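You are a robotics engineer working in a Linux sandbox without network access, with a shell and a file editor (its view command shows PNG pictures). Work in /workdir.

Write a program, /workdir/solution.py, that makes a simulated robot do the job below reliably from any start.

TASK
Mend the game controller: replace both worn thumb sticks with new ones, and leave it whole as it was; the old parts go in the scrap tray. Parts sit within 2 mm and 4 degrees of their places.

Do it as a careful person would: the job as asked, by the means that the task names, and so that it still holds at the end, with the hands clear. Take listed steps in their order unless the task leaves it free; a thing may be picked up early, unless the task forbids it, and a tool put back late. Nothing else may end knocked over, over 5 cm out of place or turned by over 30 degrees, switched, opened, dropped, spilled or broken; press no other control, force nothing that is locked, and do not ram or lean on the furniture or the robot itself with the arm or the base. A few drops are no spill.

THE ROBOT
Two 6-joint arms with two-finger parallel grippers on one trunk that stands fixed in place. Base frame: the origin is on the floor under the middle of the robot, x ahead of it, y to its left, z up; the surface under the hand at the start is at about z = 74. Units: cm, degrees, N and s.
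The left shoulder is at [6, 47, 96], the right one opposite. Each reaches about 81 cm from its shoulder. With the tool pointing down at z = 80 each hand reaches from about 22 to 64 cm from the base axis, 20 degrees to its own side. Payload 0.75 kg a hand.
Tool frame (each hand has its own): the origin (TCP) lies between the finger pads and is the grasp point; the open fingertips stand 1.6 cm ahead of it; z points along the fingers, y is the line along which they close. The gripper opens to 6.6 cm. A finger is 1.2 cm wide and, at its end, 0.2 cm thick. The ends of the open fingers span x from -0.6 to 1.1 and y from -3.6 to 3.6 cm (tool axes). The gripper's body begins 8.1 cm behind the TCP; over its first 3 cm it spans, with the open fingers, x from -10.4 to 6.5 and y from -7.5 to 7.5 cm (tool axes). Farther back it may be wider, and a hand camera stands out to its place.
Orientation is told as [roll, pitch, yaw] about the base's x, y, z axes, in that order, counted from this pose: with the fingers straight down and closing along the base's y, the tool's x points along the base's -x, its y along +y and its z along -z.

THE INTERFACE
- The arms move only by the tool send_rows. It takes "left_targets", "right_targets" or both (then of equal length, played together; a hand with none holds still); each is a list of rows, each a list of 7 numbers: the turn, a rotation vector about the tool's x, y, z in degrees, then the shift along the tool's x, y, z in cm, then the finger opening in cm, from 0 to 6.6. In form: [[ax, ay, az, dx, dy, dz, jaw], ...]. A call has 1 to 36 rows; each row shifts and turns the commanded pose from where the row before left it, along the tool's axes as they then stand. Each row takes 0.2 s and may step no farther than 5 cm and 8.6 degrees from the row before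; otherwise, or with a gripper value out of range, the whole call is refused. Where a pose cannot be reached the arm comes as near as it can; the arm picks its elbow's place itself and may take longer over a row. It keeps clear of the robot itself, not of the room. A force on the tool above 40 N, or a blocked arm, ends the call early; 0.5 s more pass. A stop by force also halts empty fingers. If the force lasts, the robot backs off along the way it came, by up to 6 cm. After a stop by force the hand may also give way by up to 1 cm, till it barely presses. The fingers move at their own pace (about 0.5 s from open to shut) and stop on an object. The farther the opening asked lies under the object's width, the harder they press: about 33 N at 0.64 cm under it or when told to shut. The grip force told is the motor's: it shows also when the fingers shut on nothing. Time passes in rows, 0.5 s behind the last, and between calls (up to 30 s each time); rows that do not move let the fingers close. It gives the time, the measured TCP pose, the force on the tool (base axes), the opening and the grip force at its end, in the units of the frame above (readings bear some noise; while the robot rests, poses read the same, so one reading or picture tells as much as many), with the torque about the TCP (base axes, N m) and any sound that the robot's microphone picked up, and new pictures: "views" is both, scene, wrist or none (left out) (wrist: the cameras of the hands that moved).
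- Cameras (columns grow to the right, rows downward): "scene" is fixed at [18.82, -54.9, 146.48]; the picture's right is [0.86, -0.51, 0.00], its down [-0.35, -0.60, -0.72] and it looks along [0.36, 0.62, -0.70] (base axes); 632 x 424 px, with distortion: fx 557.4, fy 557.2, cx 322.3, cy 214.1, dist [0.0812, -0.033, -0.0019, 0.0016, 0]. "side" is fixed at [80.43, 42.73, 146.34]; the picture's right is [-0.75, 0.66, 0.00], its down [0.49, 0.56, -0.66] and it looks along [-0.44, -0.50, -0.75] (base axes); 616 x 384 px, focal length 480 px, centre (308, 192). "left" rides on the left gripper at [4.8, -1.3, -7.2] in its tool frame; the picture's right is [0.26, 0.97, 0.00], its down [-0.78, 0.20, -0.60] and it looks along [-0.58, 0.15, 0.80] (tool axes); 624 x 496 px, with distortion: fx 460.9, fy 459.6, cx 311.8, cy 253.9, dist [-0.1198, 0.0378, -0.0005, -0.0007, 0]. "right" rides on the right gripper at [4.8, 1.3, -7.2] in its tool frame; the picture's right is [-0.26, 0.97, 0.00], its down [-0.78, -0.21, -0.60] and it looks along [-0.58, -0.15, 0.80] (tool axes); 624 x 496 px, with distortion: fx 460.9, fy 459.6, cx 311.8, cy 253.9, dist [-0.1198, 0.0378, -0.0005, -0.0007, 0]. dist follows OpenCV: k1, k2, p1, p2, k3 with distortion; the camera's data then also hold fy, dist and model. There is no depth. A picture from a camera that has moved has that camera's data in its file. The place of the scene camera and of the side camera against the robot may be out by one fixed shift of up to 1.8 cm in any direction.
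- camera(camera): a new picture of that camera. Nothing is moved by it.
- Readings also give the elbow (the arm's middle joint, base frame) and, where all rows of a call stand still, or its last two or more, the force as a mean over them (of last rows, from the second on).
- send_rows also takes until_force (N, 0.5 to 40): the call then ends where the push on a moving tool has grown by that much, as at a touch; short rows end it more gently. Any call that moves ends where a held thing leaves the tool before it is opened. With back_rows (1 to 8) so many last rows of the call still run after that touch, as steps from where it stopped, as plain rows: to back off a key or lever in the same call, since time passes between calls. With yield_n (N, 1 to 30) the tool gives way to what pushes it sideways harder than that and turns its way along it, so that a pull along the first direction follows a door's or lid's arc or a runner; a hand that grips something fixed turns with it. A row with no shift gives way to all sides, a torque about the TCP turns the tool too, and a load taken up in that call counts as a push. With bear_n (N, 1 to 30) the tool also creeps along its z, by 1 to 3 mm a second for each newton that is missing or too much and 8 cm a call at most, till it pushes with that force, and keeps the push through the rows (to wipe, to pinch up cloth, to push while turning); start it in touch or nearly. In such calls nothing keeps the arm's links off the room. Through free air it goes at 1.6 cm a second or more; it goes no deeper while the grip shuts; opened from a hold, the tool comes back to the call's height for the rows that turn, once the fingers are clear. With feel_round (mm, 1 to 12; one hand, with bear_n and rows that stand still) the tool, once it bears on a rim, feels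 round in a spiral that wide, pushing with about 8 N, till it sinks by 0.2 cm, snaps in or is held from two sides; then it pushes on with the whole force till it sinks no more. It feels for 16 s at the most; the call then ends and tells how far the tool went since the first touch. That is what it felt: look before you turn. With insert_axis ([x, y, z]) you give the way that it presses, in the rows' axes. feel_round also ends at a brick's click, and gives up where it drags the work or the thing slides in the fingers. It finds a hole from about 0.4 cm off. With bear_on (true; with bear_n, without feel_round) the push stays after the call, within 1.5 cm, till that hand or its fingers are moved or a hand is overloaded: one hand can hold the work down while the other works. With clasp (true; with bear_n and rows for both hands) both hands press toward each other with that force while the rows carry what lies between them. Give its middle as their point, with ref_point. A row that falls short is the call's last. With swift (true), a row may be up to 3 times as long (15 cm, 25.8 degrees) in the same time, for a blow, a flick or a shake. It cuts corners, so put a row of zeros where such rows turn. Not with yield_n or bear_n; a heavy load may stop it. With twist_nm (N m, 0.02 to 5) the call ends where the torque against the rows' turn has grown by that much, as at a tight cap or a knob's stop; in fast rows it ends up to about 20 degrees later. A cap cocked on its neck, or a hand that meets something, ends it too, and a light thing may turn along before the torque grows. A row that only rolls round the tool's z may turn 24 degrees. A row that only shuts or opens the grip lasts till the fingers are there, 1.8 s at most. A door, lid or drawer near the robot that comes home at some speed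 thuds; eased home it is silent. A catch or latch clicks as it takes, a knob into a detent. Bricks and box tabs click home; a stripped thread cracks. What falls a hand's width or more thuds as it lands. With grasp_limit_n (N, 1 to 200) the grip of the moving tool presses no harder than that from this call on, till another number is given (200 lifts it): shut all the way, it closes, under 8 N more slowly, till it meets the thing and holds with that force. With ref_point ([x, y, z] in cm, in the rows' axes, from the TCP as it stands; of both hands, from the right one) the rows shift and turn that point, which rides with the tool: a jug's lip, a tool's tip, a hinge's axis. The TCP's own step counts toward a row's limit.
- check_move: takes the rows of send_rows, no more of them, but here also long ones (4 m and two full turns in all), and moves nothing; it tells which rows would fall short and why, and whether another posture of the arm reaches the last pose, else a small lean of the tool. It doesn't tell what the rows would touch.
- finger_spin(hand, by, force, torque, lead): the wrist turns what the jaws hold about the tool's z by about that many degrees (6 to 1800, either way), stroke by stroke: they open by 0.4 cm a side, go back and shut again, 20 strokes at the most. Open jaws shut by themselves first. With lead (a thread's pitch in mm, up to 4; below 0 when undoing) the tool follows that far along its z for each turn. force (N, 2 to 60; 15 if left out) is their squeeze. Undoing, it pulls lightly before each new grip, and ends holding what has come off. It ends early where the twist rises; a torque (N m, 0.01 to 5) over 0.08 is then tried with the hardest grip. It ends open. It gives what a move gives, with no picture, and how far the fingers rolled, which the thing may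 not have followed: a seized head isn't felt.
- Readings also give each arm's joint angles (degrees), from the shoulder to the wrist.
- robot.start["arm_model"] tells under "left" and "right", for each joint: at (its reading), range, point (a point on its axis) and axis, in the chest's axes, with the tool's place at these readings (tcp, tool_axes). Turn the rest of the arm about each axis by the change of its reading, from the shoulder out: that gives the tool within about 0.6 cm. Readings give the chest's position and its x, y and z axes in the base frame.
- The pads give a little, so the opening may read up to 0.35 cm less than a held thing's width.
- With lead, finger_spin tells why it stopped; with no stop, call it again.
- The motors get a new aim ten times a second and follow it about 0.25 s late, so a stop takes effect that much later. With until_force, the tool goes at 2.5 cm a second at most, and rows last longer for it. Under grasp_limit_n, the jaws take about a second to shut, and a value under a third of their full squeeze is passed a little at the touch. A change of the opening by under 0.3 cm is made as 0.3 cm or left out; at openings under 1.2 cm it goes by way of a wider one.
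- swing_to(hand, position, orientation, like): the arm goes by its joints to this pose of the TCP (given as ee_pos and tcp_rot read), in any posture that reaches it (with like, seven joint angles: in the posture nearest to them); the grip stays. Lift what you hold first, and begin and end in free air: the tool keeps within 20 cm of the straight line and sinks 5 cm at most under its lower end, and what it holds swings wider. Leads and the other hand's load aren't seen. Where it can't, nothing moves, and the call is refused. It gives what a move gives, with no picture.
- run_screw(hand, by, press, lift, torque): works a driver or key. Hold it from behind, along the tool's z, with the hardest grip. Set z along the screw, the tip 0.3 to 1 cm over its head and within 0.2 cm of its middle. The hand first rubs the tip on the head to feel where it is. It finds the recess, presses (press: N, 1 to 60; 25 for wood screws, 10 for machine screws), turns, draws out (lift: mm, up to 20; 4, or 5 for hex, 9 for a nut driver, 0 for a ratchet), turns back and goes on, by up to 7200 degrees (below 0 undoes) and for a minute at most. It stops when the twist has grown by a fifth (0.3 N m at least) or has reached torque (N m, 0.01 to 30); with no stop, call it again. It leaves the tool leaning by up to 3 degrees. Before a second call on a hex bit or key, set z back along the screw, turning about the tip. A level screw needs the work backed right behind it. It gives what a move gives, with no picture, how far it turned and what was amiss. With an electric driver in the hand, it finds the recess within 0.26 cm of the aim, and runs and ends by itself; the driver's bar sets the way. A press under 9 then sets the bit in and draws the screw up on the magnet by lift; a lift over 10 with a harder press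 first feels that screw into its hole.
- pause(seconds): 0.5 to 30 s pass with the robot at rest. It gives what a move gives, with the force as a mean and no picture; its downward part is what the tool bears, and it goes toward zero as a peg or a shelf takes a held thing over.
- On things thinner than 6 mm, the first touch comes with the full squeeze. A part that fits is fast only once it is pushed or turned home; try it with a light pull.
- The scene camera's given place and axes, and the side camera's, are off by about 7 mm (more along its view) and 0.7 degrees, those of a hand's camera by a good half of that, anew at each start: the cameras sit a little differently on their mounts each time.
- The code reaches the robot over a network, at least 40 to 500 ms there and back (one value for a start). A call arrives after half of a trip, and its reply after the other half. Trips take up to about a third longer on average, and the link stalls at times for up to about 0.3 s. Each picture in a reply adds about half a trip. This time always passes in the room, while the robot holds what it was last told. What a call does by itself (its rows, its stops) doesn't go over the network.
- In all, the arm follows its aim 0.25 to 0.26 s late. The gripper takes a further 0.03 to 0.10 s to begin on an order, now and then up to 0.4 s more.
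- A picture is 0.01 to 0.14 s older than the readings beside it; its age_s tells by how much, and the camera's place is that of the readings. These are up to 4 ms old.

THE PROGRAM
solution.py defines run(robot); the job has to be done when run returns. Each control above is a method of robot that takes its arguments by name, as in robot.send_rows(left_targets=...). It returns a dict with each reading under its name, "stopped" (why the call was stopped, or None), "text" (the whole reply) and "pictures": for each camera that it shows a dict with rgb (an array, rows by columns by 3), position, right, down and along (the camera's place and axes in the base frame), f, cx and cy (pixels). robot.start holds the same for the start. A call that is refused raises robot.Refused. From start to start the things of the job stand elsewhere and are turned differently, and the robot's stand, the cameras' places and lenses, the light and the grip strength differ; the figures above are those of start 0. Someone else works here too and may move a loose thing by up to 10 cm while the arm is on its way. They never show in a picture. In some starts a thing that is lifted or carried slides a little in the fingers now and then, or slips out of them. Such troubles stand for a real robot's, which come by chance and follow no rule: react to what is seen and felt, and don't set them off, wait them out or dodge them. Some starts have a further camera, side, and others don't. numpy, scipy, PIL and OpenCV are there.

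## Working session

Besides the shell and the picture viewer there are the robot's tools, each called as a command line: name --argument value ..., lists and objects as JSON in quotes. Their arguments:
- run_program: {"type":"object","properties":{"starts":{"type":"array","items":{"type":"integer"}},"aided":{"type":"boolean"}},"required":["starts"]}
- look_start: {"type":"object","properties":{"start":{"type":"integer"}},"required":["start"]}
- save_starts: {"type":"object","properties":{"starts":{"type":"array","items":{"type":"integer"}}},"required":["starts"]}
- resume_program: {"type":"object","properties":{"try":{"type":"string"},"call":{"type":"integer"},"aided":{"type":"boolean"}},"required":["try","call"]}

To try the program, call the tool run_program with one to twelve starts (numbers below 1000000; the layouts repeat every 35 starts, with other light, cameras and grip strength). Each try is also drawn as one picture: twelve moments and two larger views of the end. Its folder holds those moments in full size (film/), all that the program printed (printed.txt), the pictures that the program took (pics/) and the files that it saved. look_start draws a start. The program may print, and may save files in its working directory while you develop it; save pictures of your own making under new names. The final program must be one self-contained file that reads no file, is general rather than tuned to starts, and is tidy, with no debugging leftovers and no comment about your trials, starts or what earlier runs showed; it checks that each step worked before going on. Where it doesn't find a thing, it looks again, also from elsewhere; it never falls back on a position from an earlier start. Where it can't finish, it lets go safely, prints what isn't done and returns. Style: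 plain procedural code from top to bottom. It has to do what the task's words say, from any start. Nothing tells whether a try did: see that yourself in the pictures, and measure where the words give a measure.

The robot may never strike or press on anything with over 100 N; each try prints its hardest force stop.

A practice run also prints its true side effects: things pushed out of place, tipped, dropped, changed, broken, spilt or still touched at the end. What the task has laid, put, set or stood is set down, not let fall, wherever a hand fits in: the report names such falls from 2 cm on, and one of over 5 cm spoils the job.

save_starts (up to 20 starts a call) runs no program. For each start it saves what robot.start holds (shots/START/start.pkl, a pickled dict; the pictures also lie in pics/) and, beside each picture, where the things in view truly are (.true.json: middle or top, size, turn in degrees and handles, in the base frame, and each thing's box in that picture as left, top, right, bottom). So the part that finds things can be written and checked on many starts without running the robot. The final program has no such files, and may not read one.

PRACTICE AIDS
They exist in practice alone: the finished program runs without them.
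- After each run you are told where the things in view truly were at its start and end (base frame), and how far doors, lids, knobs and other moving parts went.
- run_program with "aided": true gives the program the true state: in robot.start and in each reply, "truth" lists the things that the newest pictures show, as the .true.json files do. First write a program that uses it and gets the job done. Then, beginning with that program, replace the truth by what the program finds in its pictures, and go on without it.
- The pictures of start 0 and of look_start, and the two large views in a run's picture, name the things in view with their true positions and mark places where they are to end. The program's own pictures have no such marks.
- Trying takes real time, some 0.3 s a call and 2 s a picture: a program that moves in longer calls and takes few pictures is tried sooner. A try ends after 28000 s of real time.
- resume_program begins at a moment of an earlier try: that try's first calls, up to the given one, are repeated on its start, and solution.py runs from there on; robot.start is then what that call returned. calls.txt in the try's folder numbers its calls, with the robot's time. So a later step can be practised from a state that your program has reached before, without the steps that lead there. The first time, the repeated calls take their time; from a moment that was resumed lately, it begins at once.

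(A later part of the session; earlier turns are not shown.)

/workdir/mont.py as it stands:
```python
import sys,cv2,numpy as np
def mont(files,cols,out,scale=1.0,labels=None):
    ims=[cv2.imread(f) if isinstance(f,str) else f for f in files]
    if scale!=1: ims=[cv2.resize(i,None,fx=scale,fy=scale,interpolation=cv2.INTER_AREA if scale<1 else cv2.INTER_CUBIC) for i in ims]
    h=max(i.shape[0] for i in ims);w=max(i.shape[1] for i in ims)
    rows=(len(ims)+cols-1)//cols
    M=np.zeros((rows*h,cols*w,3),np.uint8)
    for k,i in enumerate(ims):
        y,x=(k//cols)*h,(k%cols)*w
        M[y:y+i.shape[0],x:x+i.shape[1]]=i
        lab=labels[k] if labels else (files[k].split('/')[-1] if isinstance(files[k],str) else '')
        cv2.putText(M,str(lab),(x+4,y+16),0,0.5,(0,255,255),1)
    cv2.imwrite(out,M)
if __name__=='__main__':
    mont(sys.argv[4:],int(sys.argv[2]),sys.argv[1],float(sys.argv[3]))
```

run_program --starts '[0]' --aided true

```text
start 0: the program ran to its end; ended at 36 s after 17 calls; force stops 0; side effects: none; picture: runs/003_start0/film.png
truly, at the start (base frame, cm): game controller middle [40.0, 9.0, 75.1], turned -131.0 degrees; new thumb stick middle [52.6, 27.0, 75.3], turned -88.0 degrees; new thumb stick middle [59.1, 6.4, 75.3], turned -71.0 degrees; stick retainer middle [41.6, 7.6, 75.7], turned -131.0 degrees; controller faceplate middle [41.8, 7.4, 76.1], turned -131.0 degrees; worn thumb stick middle [43.1, 9.4, 76.6], turned -131.0 degrees; worn thumb stick middle [40.1, 5.9, 76.6], turned -131.0 degrees; scrap top [53.8, -22.0, 74.4], turned -90.0 degrees; phone frame middle [37.6, 41.0, 75.4], turned -90.0 degrees; flat battery middle [46.8, 41.0, 75.4], turned -90.0 degrees; large parts rest middle [46.8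, 41.0, 74.9], turned -90.0 degrees; phone back shell middle [56.0, 41.0, 75.5], turned -90.0 degrees; scrap tray middle [53.8, -22.0, 75.4], turned -90.0 degrees
truly, at the end (base frame, cm): game controller middle [40.0, 9.0, 75.1], turned -131.0 degrees; new thumb stick middle [52.6, 27.0, 75.3], turned -88.0 degrees; new thumb stick middle [59.1, 6.4, 75.3], turned -71.0 degrees; stick retainer middle [41.6, 7.6, 75.7], turned -131.0 degrees; controller faceplate middle [41.8, 7.4, 76.1], turned -131.0 degrees; worn thumb stick middle [43.1, 9.4, 76.6], turned -131.0 degrees; worn thumb stick middle [40.1, 5.9, 76.6], turned -131.0 degrees; scrap top [53.8, -22.0, 74.4], turned -90.0 degrees; flat battery middle [46.8, 41.0, 75.4], turned -90.0 degrees; controller leaflet middle [73.4, 2.6, 87.3], turned -94.0 degrees; large parts rest middle [46.8, 41.0, 74.9], turned -90.0 degrees; phone frame middle [37.6, 41.0, 75.4], turned -90.0 degrees; phone back shell middle [56.0, 41.0, 75.5], turned -90.0 degrees; scrap tray middle [53.8, -22.0, 75.4], turned -90.0 degrees; cloth tray middle [46.8, -45.0, 75.1], turned -90.0 degrees
ler leaflet', 'centre': [73.4, 2.6, 87.3], 'size': [42.0, 19.3, 26.5], 'yaw': -94.0, 'tilt': 0, 'foot_top_z': [74.0, 100.5]}, {'name': 'flat battery', 'centre': [46.8, 41.0, 75.4], 'size': [5.7, 5.3, 0.5], 'yaw': -90.0, 'tilt': 0, 'foot_top_z': [75.1, 75.6]}, {'name': 'scrap tray', 'centre': [53.8, -22.0, 75.4], 'size': [13.0, 13.0, 2.8], 'yaw': -90.0, 'tilt': 0, 'foot_top_z': [74.0, 76.8]}, {'name': 'large parts rest', 'centre': [46.8, 41.0, 74.9], 'size': [16.0, 27.0, 1.8], 'yaw': -90.0, 'tilt': 0, 'foot_top_z': [74.0, 75.8]}, {'name': 'phone frame', 'centre': [37.6, 41.0, 75.4], 'size': [12.3, 5.7, 0.6], 'yaw': -90.0, 'tilt': 0, 'foot_top_z':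 [75.1, 75.7]}, {'name': 'phone back shell', 'centre': [56.0, 41.0, 75.5], 'size': [12.6, 6.0, 0.8], 'yaw': -90.0, 'tilt': 0, 'foot_top_z': [75.1, 75.9]}, {'name': 'cloth tray', 'centre': [46.8, -45.0, 75.1], 'size': [23.0, 23.0, 2.2], 'yaw': -90.0, 'tilt': 0, 'foot_top_z': [74.0, 76.2]}]
GO left [43.  9. 88.] [0, 0, -41] -> [43.18, 8.85, 88.58] [0.1, -0.5, -40.3] [1.8, -1.2, 2.5] 6.5 None
GO left [41.8  7.4 83. ] [0, 0, -41] -> [42.04, 7.43, 83.25] [0.1, -0.4, -40.8] [-0.5, 0.1, 3.1] 7.9 None
GO left [41.8  7.4 83. ] [0, 0, 49] -> [41.89, 7.54, 82.94] [0.2, -0.1, 48.7] [-1.9, 2.4, 1.1] 11.3 None
GO left [41.8  7.4 80.5] [0, 0, 49] -> [42.23, 7.16, 81.03] [-0.6, 0.0, 48.8] [0.8, -0.8, 2.5] 12.3 None
GO left [41.8  7.4 90. ] [0, 0, 0] -> [41.7, 7.69, 88.43] [1.4, 1.2, 0.3] [-0.9, 1.4, -3.6] 14.6 None
GO left [52.6 27.  84. ] [0, 0, 0] -> [52.7, 26.84, 84.51] [-0.4, -0.1, 0.1] [-1.2, 0.2, 1.6] 17.4 None
GO left [52.6 27.  79. ] [0, 0, 0] -> [52.89, 26.74, 79.6] [-0.5, -0.4, 0.2] [1.9, -1.0, 1.8] 18.6 None
GO left [52.6 27.  79. ] [0, 0, -60] -> [52.74, 26.8, 79.26] [-0.3, -0.3, -59.8] [-1.1, 0.8, 1.7] 21.2 None
GO left [52.6 27.  79. ] [0, 0, 60] -> [52.68, 26.85, 79.18] [0.1, 0.3, 59.7] [-3.4, 1.4, 0.3] 25.6 None
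GO left [50. 15. 92.] [0, 0, 0] -> [49.97, 15.12, 91.99] [0.2, 0.4, 0.5] [-11.1, 7.2, -1.9] 28.3 None
GO left [56. 10. 90.] [0, -25, 0] -> [55.87, 10.06, 90.0] [0.6, -24.1, -0.3] [-10.3, 10.4, -0.6] 29.8 None
GO left [56.  0. 90.] [0, -25, 0] -> [55.97, 4.61, 90.2] [-0.3, -25.0, 0.2] [0.1, 0.7, 1.1] 31.1 None
GO left [45. 10. 95.] [0, 0, 0] -> [44.87, 14.52, 93.97] [0.4, 0.4, 0.0] [8.6, -7.6, 0.7] 33.3 None
GO left [45. 10. 95.] [0, 0, 0] -> [44.79, 14.55, 93.92] [0.4, 0.5, -0.1] [7.5, -6.6, -0.4] 34.6 None
GO left [45. 10. 95.] [0, 0, 0] -> [44.79, 14.56, 93.93] [0.4, 0.5, -0.2] [6.2, -5.8, -0.3] 35.6 None
```

```bash
cd /workdir; ls runs/003_start0 runs/003_start0/pics; cut -c1-600 runs/003_start0/printed.txt | head -60; cat runs/003_start0/calls.txt | cut -c1-200; python3 mont.py v/a.png 3 1 $(ls runs/003_start0/pics/*left.png | sed -n 2,10p); python3 mont.py v/b.png 3 1 $(ls runs/003_start0/pics/*left.png | sed -n 11,16p)
```

```text
runs/003_start0:
calls.txt
film
film.png
log0.pkl
pics
printed.txt
solution.py

runs/003_start0/pics:
000_left.json
000_left.png
000_right.json
000_right.png
000_scene.json
000_scene.png
000_side.json
000_side.png
002_left.json
002_left.png
002_scene.json
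002_scene.png
003_left.json
003_left.png
004_left.json
004_left.png
005_left.json
005_left.png
007_left.json
007_left.png
009_left.json
009_left.png
011_left.json
011_left.png
012_left.json
012_left.png
013_left.json
013_left.png
016_left.json
016_left.png
017_left.json
017_left.png
019_left.json
019_left.png
020_left.json
020_left.png
021_left.json
021_left.png
/workdir/runs/003_start0 ['Refused', 'start']
dict_keys(['stopped', 'text', 'time_s', 'left_ee_pos', 'left_tcp_rot', 'left_contact_force', 'left_ft_torque', 'left_gripper_width', 'left_gripper_force', 'left_joint angles', 'left_elbow', 'right_ee_pos', 'right_tcp_rot', 'right_contact_force', 'right_ft_torque', 'right_gripper_width', 'right_gripper_force', 'right_joint angles', 'right_elbow', 'chest position', 'chest axes', 'truth', 'pictures', 'arm_model'])
[{'name': 'game controller', 'centre': [40.0, 9.0, 75.1], 'size': [14.9, 11.0, 2.1], 'yaw': -131.0, 'tilt': 0, 'foot_top_z': [74.0, 76.1]}, {'name': 'new thumb stick', 'centre': [52.6, 27.0, 75.3], 'size': [2.6, 2.4, 2.5], 'yaw': -88.0, 'tilt': 0, 'foot_top_z': [74.0, 76.5]}, {'name': 'new thumb stick', 'centre': [59.1, 6.4, 75.3], 'size': [2.6, 2.4, 2.5], 'yaw': -71.0, 'tilt': 0, 'foot_top_z': [74.0, 76.5]}, {'name': 'stick retainer', 'centre': [41.6, 7.6, 75.7], 'size': [8.3, 3.7, 0.8], 'yaw': -131.0, 'tilt': 0, 'foot_top_z': [75.3, 76.1]}, {'name': 'controller faceplate', 'centre': [41.8, 7
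GO right [ 30. -25. 100.] [0, 0, 0] -> [30.1, -24.61, 99.82] [0.2, 0.6, -0.2] [3.8, 4.2, 1.9] 2.4 None
time_s: 2.4
left_ee_pos: [35.2, 22.48, 98.81]
left_tcp_rot: [1.0, 1.1, -0.2]
left_contact_force: [-2.4, 1.2, 0.6]
left_ft_torque: [-0.08, -0.03, -0.03]
left_gripper_width: 6.59
left_gripper_force: 0.0
left_joint angles: [40.1, 6.5, 0.0, 95.7, 0.0, 79.3, 39.8]
left_elbow: [13.12, 41.0, 125.09]
right_ee_pos: [30.1, -24.61, 99.82]
right_tcp_rot: [0.2, 0.6, -0.2]
right_contact_force: [3.8, 4.2, 1.9]
right_ft_torque: [-0.09, 0.0, -0.12]
right_gripper_width: 6.59
right_gripper_force: 0.0
right_joint angles: [42.6, -4.2, 0.0, 106.9, 0.6, 77.7, 42.6]
right_elbow: [8.79, -44.5, 126.4]
right joints allow a turn about the tool's z of: [130.0, -210.0]
chest position: [-0.01, 0.01, 95.99]
chest axes: [[1.0, 0.0, 0.0], [0.0, 1.0, 0.0], [0.0, 0.0, 1.0]]
GO left [45. 12. 95.] [0, 0, 0] -> [44.95, 12.46, 94.95] [0.1, 0.2, -0.1] [-8.7, 8.7, -2.0] 4.4 None
time_s: 4.4
left_ee_pos: [44.95, 12.46, 94.95]
left_tcp_rot: [0.1, 0.2, -0.1]
left_contact_force: [-8.7, 8.7, -2.0]
left_ft_torque: [-0.02, -0.03, -0.07]
left_gripper_width: 6.59
left_gripper_force: 0.0
left_joint angles: [41.5, 35.3, 0.0, 58.7, 0.1, 86.2, 41.3]
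left_elbow: [22.59, 32.3, 117.0]
right_ee_pos: [30.09, -24.62, 99.81]
right_tcp_rot: [0.2, 0.6, -0.2]
right_contact_force: [3.2, 4.1, 0.8]
right_ft_torque: [-0.08, 0.04, -0.09]
right_gripper_width: 6.59
right_gripper_force: 0.0
right_joint angles: [42.6, -4.2, 0.0, 106.9, 0.6, 77.7, 42.5]
right_elbow: [8.68, -44.49, 126.42]
left joints allow a turn about the tool's z of: [210.0, -130.0]
chest position: [-0.01, 0.01, 95.99]
chest axes: [[1.0, 0.0, 0.0], [0.0, 1.0, 0.0], [0.0, 0.0, 1.0]]
[{'name': 'game controller', 'centre': [40.0, 9.0, 75.1], 'size': [14.9, 11.0, 2.1], 'yaw': -131.0, 'tilt': 0, 'foot_top_z': [74.0, 76.1]}, {'name': 'new thumb stick', 'centre': [52.6, 27.0, 75.3], 'size': [2.6, 2.4, 2.5], 'yaw': -88.0, 'tilt': 0, 'foot_top_z': [74.0, 76.5]}, {'name': 'new thumb stick', 'centre': [59.1, 6.4, 75.3], 'size': [2.6, 2.4, 2.5], 'yaw': -71.0, 'tilt': 0, 'foot_top_z': [74.0, 76.5]}, {'name': 'stick retainer', 'centre': [41.6, 7.6, 75.7], 'size': [8.3, 3.7, 0.8], 'yaw': -131.0, 'tilt': 0, 'foot_top_z': [75.3, 76.1]}, {'name': 'controller faceplate', 'centre': [41.8, 7
GO left [43.  9. 88.] [0, 0, -41] -> [43.18, 8.85, 88.58] [0.1, -0.5, -40.3] [1.8, -1.2, 2.5] 6.5 None
GO left [41.8  7.4 83. ] [0, 0, -41] -> [42.04, 7.43, 83.25] [0.1, -0.4, -40.8] [-0.5, 0.1, 3.1] 7.9 None
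GO left [41.8  7.4 83. ] [0, 0, 49] -> [41.89, 7.54, 82.94] [0.2, -0.1, 48.7] [-1.9, 2.4, 1.1] 11.3 None
GO left [41.8  7.4 80.5] [0, 0, 49] -> [42.23, 7.16, 81.03] [-0.6, 0.0, 48.8] [0.8, -0.8, 2.5] 12.3 None
GO left [41.8  7.4 90. ] [0, 0, 0] -> [41.7, 7.69, 88.43] [1.4, 1.2, 0.3] [-0.9, 1.4, -3.6] 14.6 None
GO left [52.6 27.  84. ] [0, 0, 0] -> [52.7, 26.84, 84.51] [-0.4, -0.1, 0.1] [-1.2, 0.2, 1.6] 17.4 None
GO left [52.6 27.  79. ] [0, 0, 0] -> [52.89, 26.74, 79.6] [-0.5, -0.4, 0.2] [1.9, -1.0, 1.8] 18.6 None
GO left [52.6 27.  79. ] [0, 0, -60] -> [52.74, 26.8, 79.26] [-0.3, -0.3, -59.8] [-1.1, 0.8, 1.7] 21.2 None
GO left [52.6 27.  79. ] [0, 0, 60] -> [52.68, 26.85, 79.18] [0.1, 0.3, 59.7] [-3.4, 1.4, 0.3] 25.6 None
GO left [50. 15. 92.] [0, 0, 0] -> [49.97, 15.12, 91.99] [0.2, 0.4, 0.5] [-11.1, 7.2, -1.9] 28.3 None
GO left [56. 10. 90.] [0, -25, 0] -> [55.87, 10.06, 90.0] [0.6, -24.1, -0.3] [-10.3, 10.4, -0.6] 29.8 None
GO left [56.  0. 90.] [0, -25, 0] -> [55.97, 4.61, 90.2] [-0.3, -25.0, 0.2] [0.1, 0.7, 1.1] 31.1 None
GO left [45. 10. 95.] [0, 0, 0] -> [44.87, 14.52, 93.97] [0.4, 0.4, 0.0] [8.6, -7.6, 0.7] 33.3 None
GO left [45. 10. 95.] [0, 0, 0] -> [44.79, 14.55, 93.92] [0.4, 0.5, -0.1] [7.5, -6.6, -0.4] 34.6 None
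1 2.4 s send_rows
2 4.4 s send_rows
3 6.5 s send_rows
4 7.9 s send_rows
5 11.3 s send_rows
6 12.3 s send_rows
7 14.6 s send_rows
8 17.4 s send_rows
9 18.6 s send_rows
10 21.2 s send_rows
11 25.6 s send_rows
12 28.3 s send_rows
13 29.8 s send_rows
14 31.1 s send_rows
15 33.3 s send_rows
16 34.6 s send_rows
17 35.6 s send_rows
```

View /workdir/v/a.png

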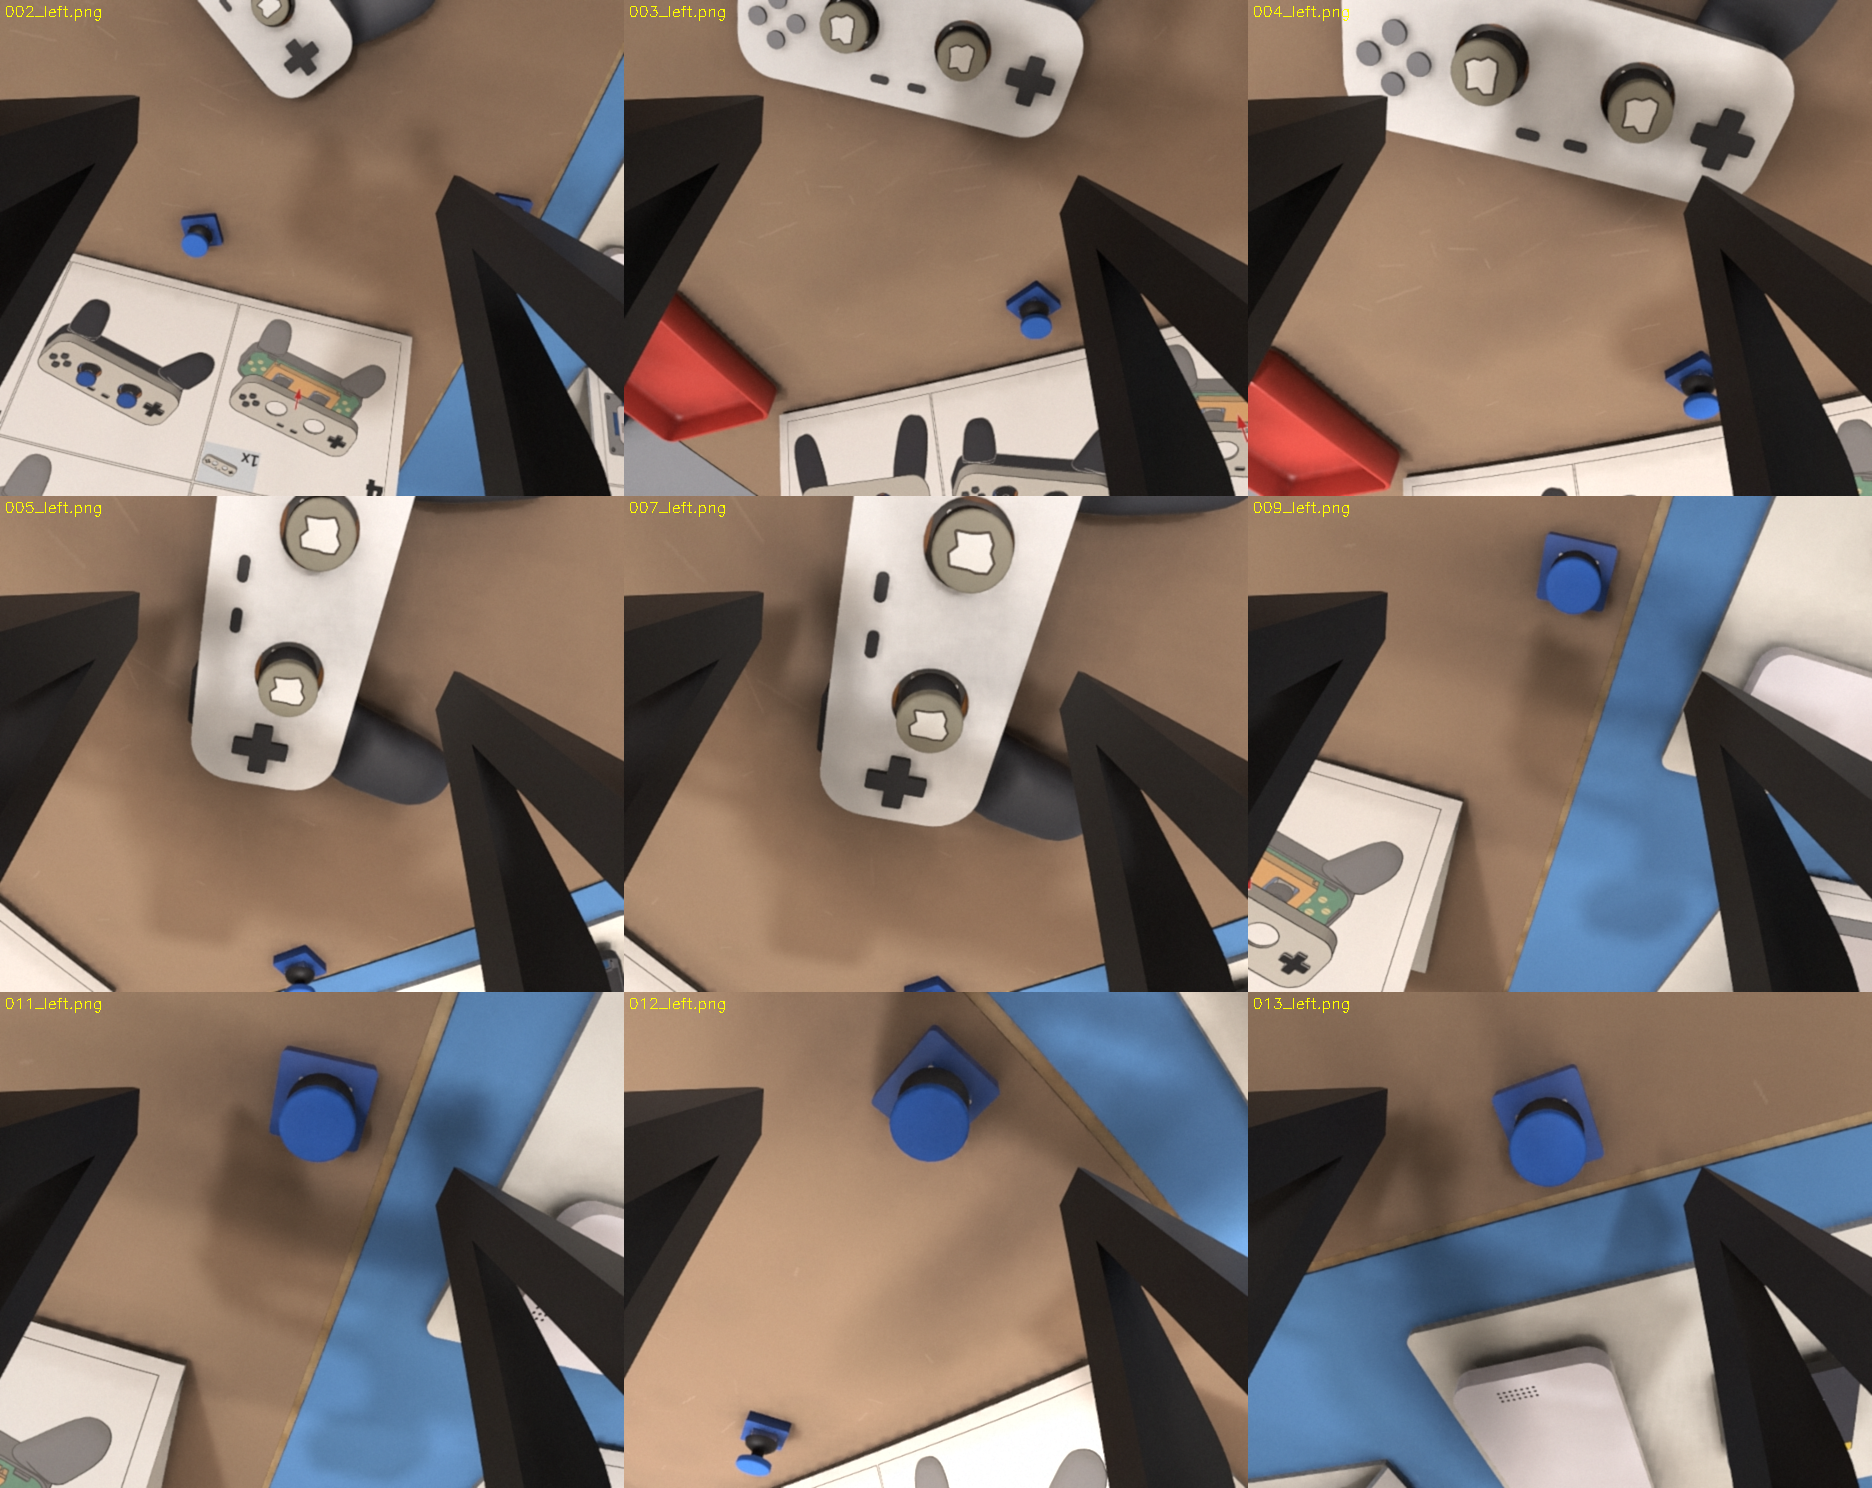

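View /workdir/v/b.png

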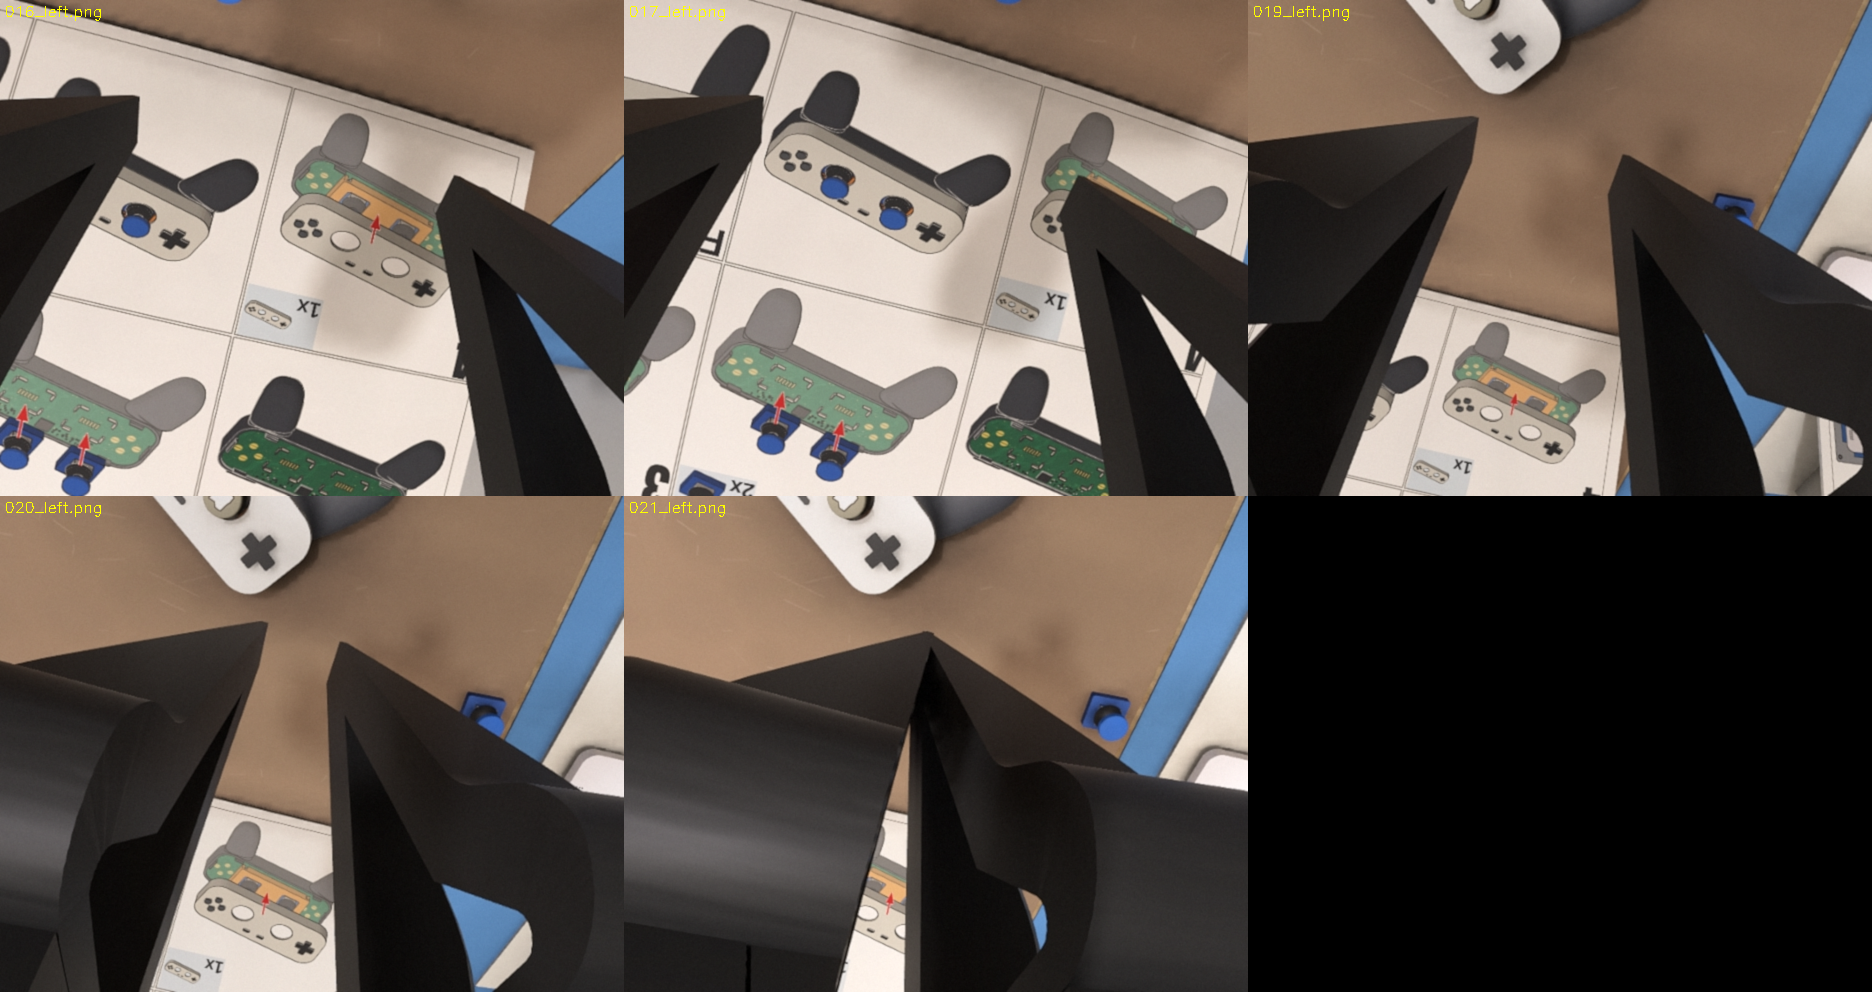

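```bash
cd /workdir; cat > dev.py <<'E'
import numpy as np, cv2, json, pickle, glob
from scipy.spatial.transform import Rotation as Rot
from mont import mont
R0=np.diag([-1.,1,-1])
def rot(rpy): return Rot.from_euler('xyz',rpy,degrees=True).as_matrix()@R0
def load(png):
    d=json.load(open(png[:-4]+'.json')); d['rgb']=cv2.imread(png)[:,:,::-1].copy()
    for k in ('position','right','down','along'): d[k]=np.array(d[k])
    return d
def K_of(p): return np.array([[p['f'],0,p['cx']],[0,p.get('fy',p['f']),p['cy']],[0,0,1.]]),np.array(p.get('dist',[0]*5),float)
def pose_of(p):
    T=np.eye(4);R=np.c_[p['right'],p['down'],p['along']];u,_,v=np.linalg.svd(R);T[:3,:3]=u@v;T[:3,3]=p['position'];return T
def proj(p,T,X):
    K,D=K_of(p);Xc=(np.asarray(X,float).reshape(-1,3)-T[:3,3])@T[:3,:3]
    return cv2.projectPoints(Xc,np.zeros(3),np.zeros(3),K,D)[0][:,0]
def ortho(p,T,c,yaw,w,h,s=60):
    a=np.radians(yaw);ex=np.array([np.cos(a),np.sin(a),0]);ey=np.array([-np.sin(a),np.cos(a),0])
    u,v=np.meshgrid((np.arange(int(w*s))+.5)/s-w/2,h/2-(np.arange(int(h*s))+.5)/s)
    X=np.array(c)+u[...,None]*ex+v[...,None]*ey
    uv=proj(p,T,X).reshape(*u.shape,2).astype(np.float32)
    return cv2.remap(p['rgb'],uv[...,0],uv[...,1],cv2.INTER_CUBIC)[:,:,::-1].copy()
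def zoom(png,x0,y0,x1,y1,s=3,gamma=1,grid=0):
    i=cv2.imread(png) if isinstance(png,str) else png
    i=cv2.resize(i[y0:y1,x0:x1],None,fx=s,fy=s,interpolation=cv2.INTER_CUBIC)
    i=(255*(i/255.)**gamma).astype(np.uint8)
    if grid:
        for x in range((x0//grid+1)*grid,x1,grid):
            cv2.line(i,(int((x-x0+.5)*s),0),(int((x-x0+.5)*s),8),(0,255,0),1);cv2.putText(i,str(x),(int((x-x0+.5)*s)-10,20),0,0.35,(0,255,0))
        for y in range((y0//grid+1)*grid,y1,grid):
            cv2.line(i,(0,int((y-y0+.5)*s)),(8,int((y-y0+.5)*s)),(0,255,0),1);cv2.putText(i,str(y),(10,int((y-y0+.5)*s)+4),0,0.35,(0,255,0))
    return i
E
python3 -c "
from dev import *
P='runs/003_start0/pics/'
ims=[ortho(load(P+f),pose_of(load(P+f)),[41.8,7.4,76.5],-131,18,9,50) for f in ('003_left.png','004_left.png','005_left.png','007_left.png')]
for i in ims:
    cv2.rectangle(i,(100,90),(800,360),(0,255,0),1)
mont(ims,2,'v/a.png')
mont([zoom(P+'011_left.png',250,30,400,190,4,.6),zoom(P+'012_left.png',230,20,390,180,4,.6),zoom(P+'012_left.png',100,410,180,490,8,.6)],3,'v/b.png')
"
```

```text
(no output)
```

View /workdir/v/a.png

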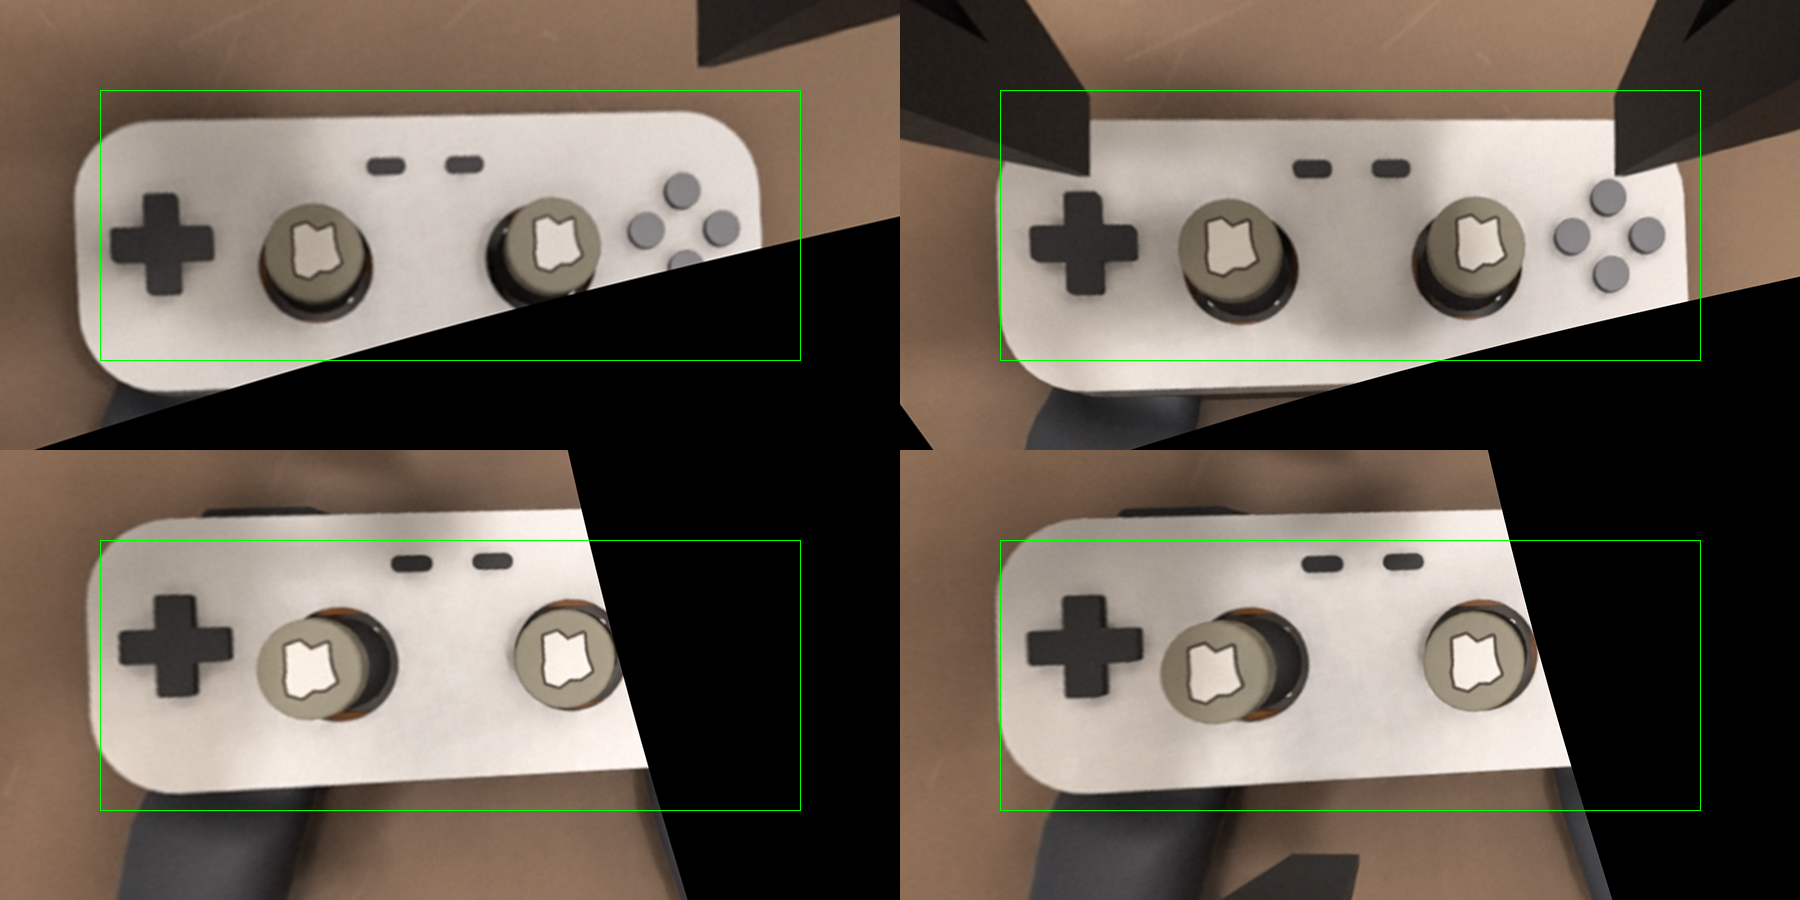

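View /workdir/v/b.png

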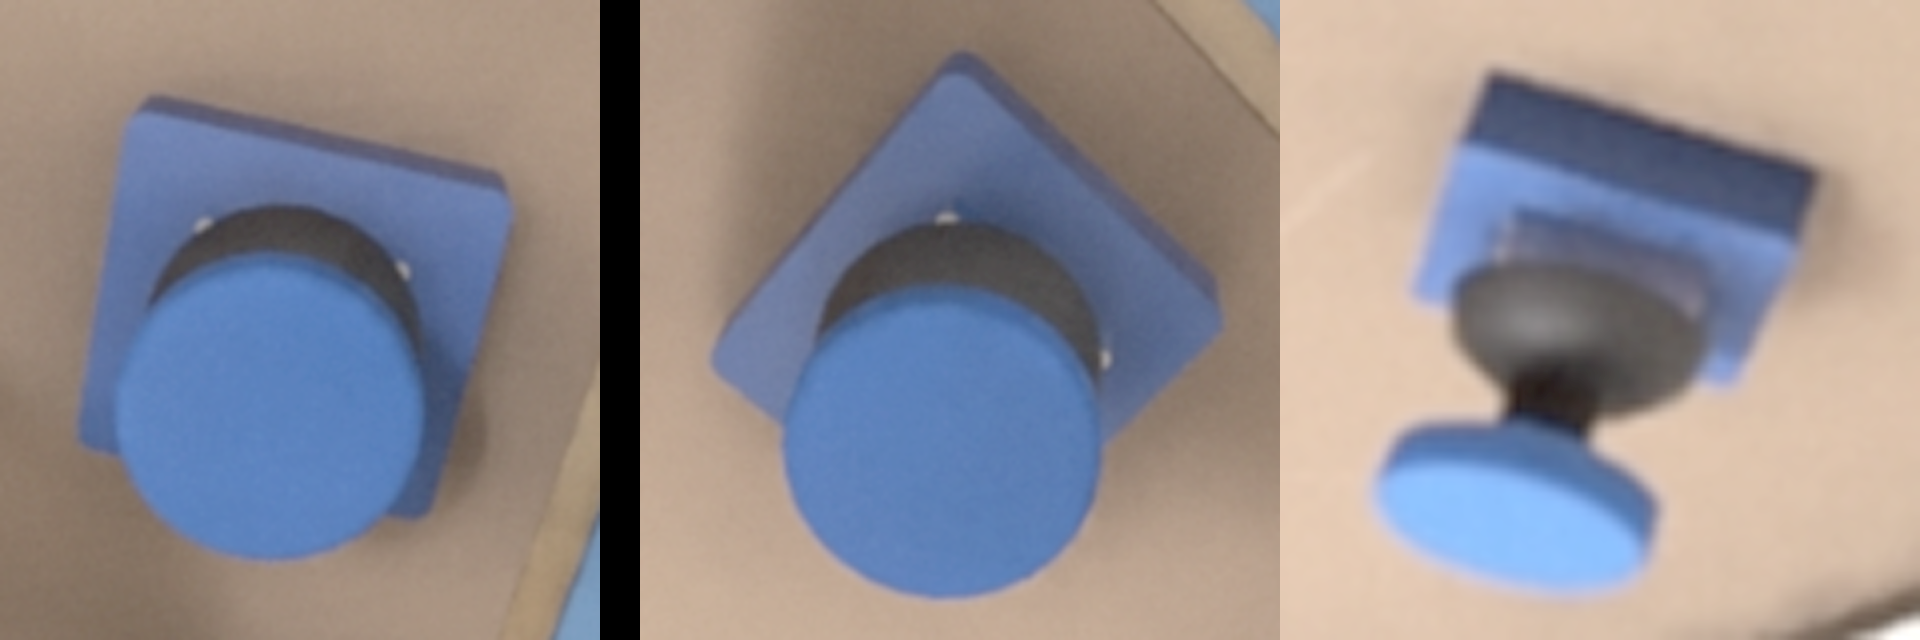

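```bash
cd /workdir; python3 -c "
from dev import *
P='runs/003_start0/pics/'
L=pickle.load(open('runs/003_start0/log0.pkl','rb'))
print([ (r['left_gripper_width']) for r in L])
mont([zoom(P+'016_left.png',60,70,180,190,5,.45,10),zoom(P+'016_left.png',410,155,530,275,5,.45,10),zoom(P+'021_left.png',250,115,370,235,5,.45,10),zoom(P+'019_left.png',150,95,270,215,5,.45,10),zoom(P+'019_left.png',330,135,450,255,5,.45,10),zoom(P+'020_left.png',240,110,360,230,5,.45,10)],3,'v/b.png')
"; python3 -c "
import cv2
i=cv2.imread('/workdir/runs/003_start0/film.png');print(i.shape)"; ls runs/003_start0/film
```

```text
[6.59, 6.59, 6.59, 6.59, 6.59, 6.59, 6.59, 6.59, 6.59, 6.59, 6.59, 6.59, 6.59, 6.59, 2.99, 1.51, 0.0]
(1000, 1280, 3)
00_0s.png
01_4s.png
02_4s.png
03_11s.png
04_11s.png
05_17s.png
06_17s.png
07_26s.png
08_26s.png
09_31s.png
10_31s.png
11_36s.png
```

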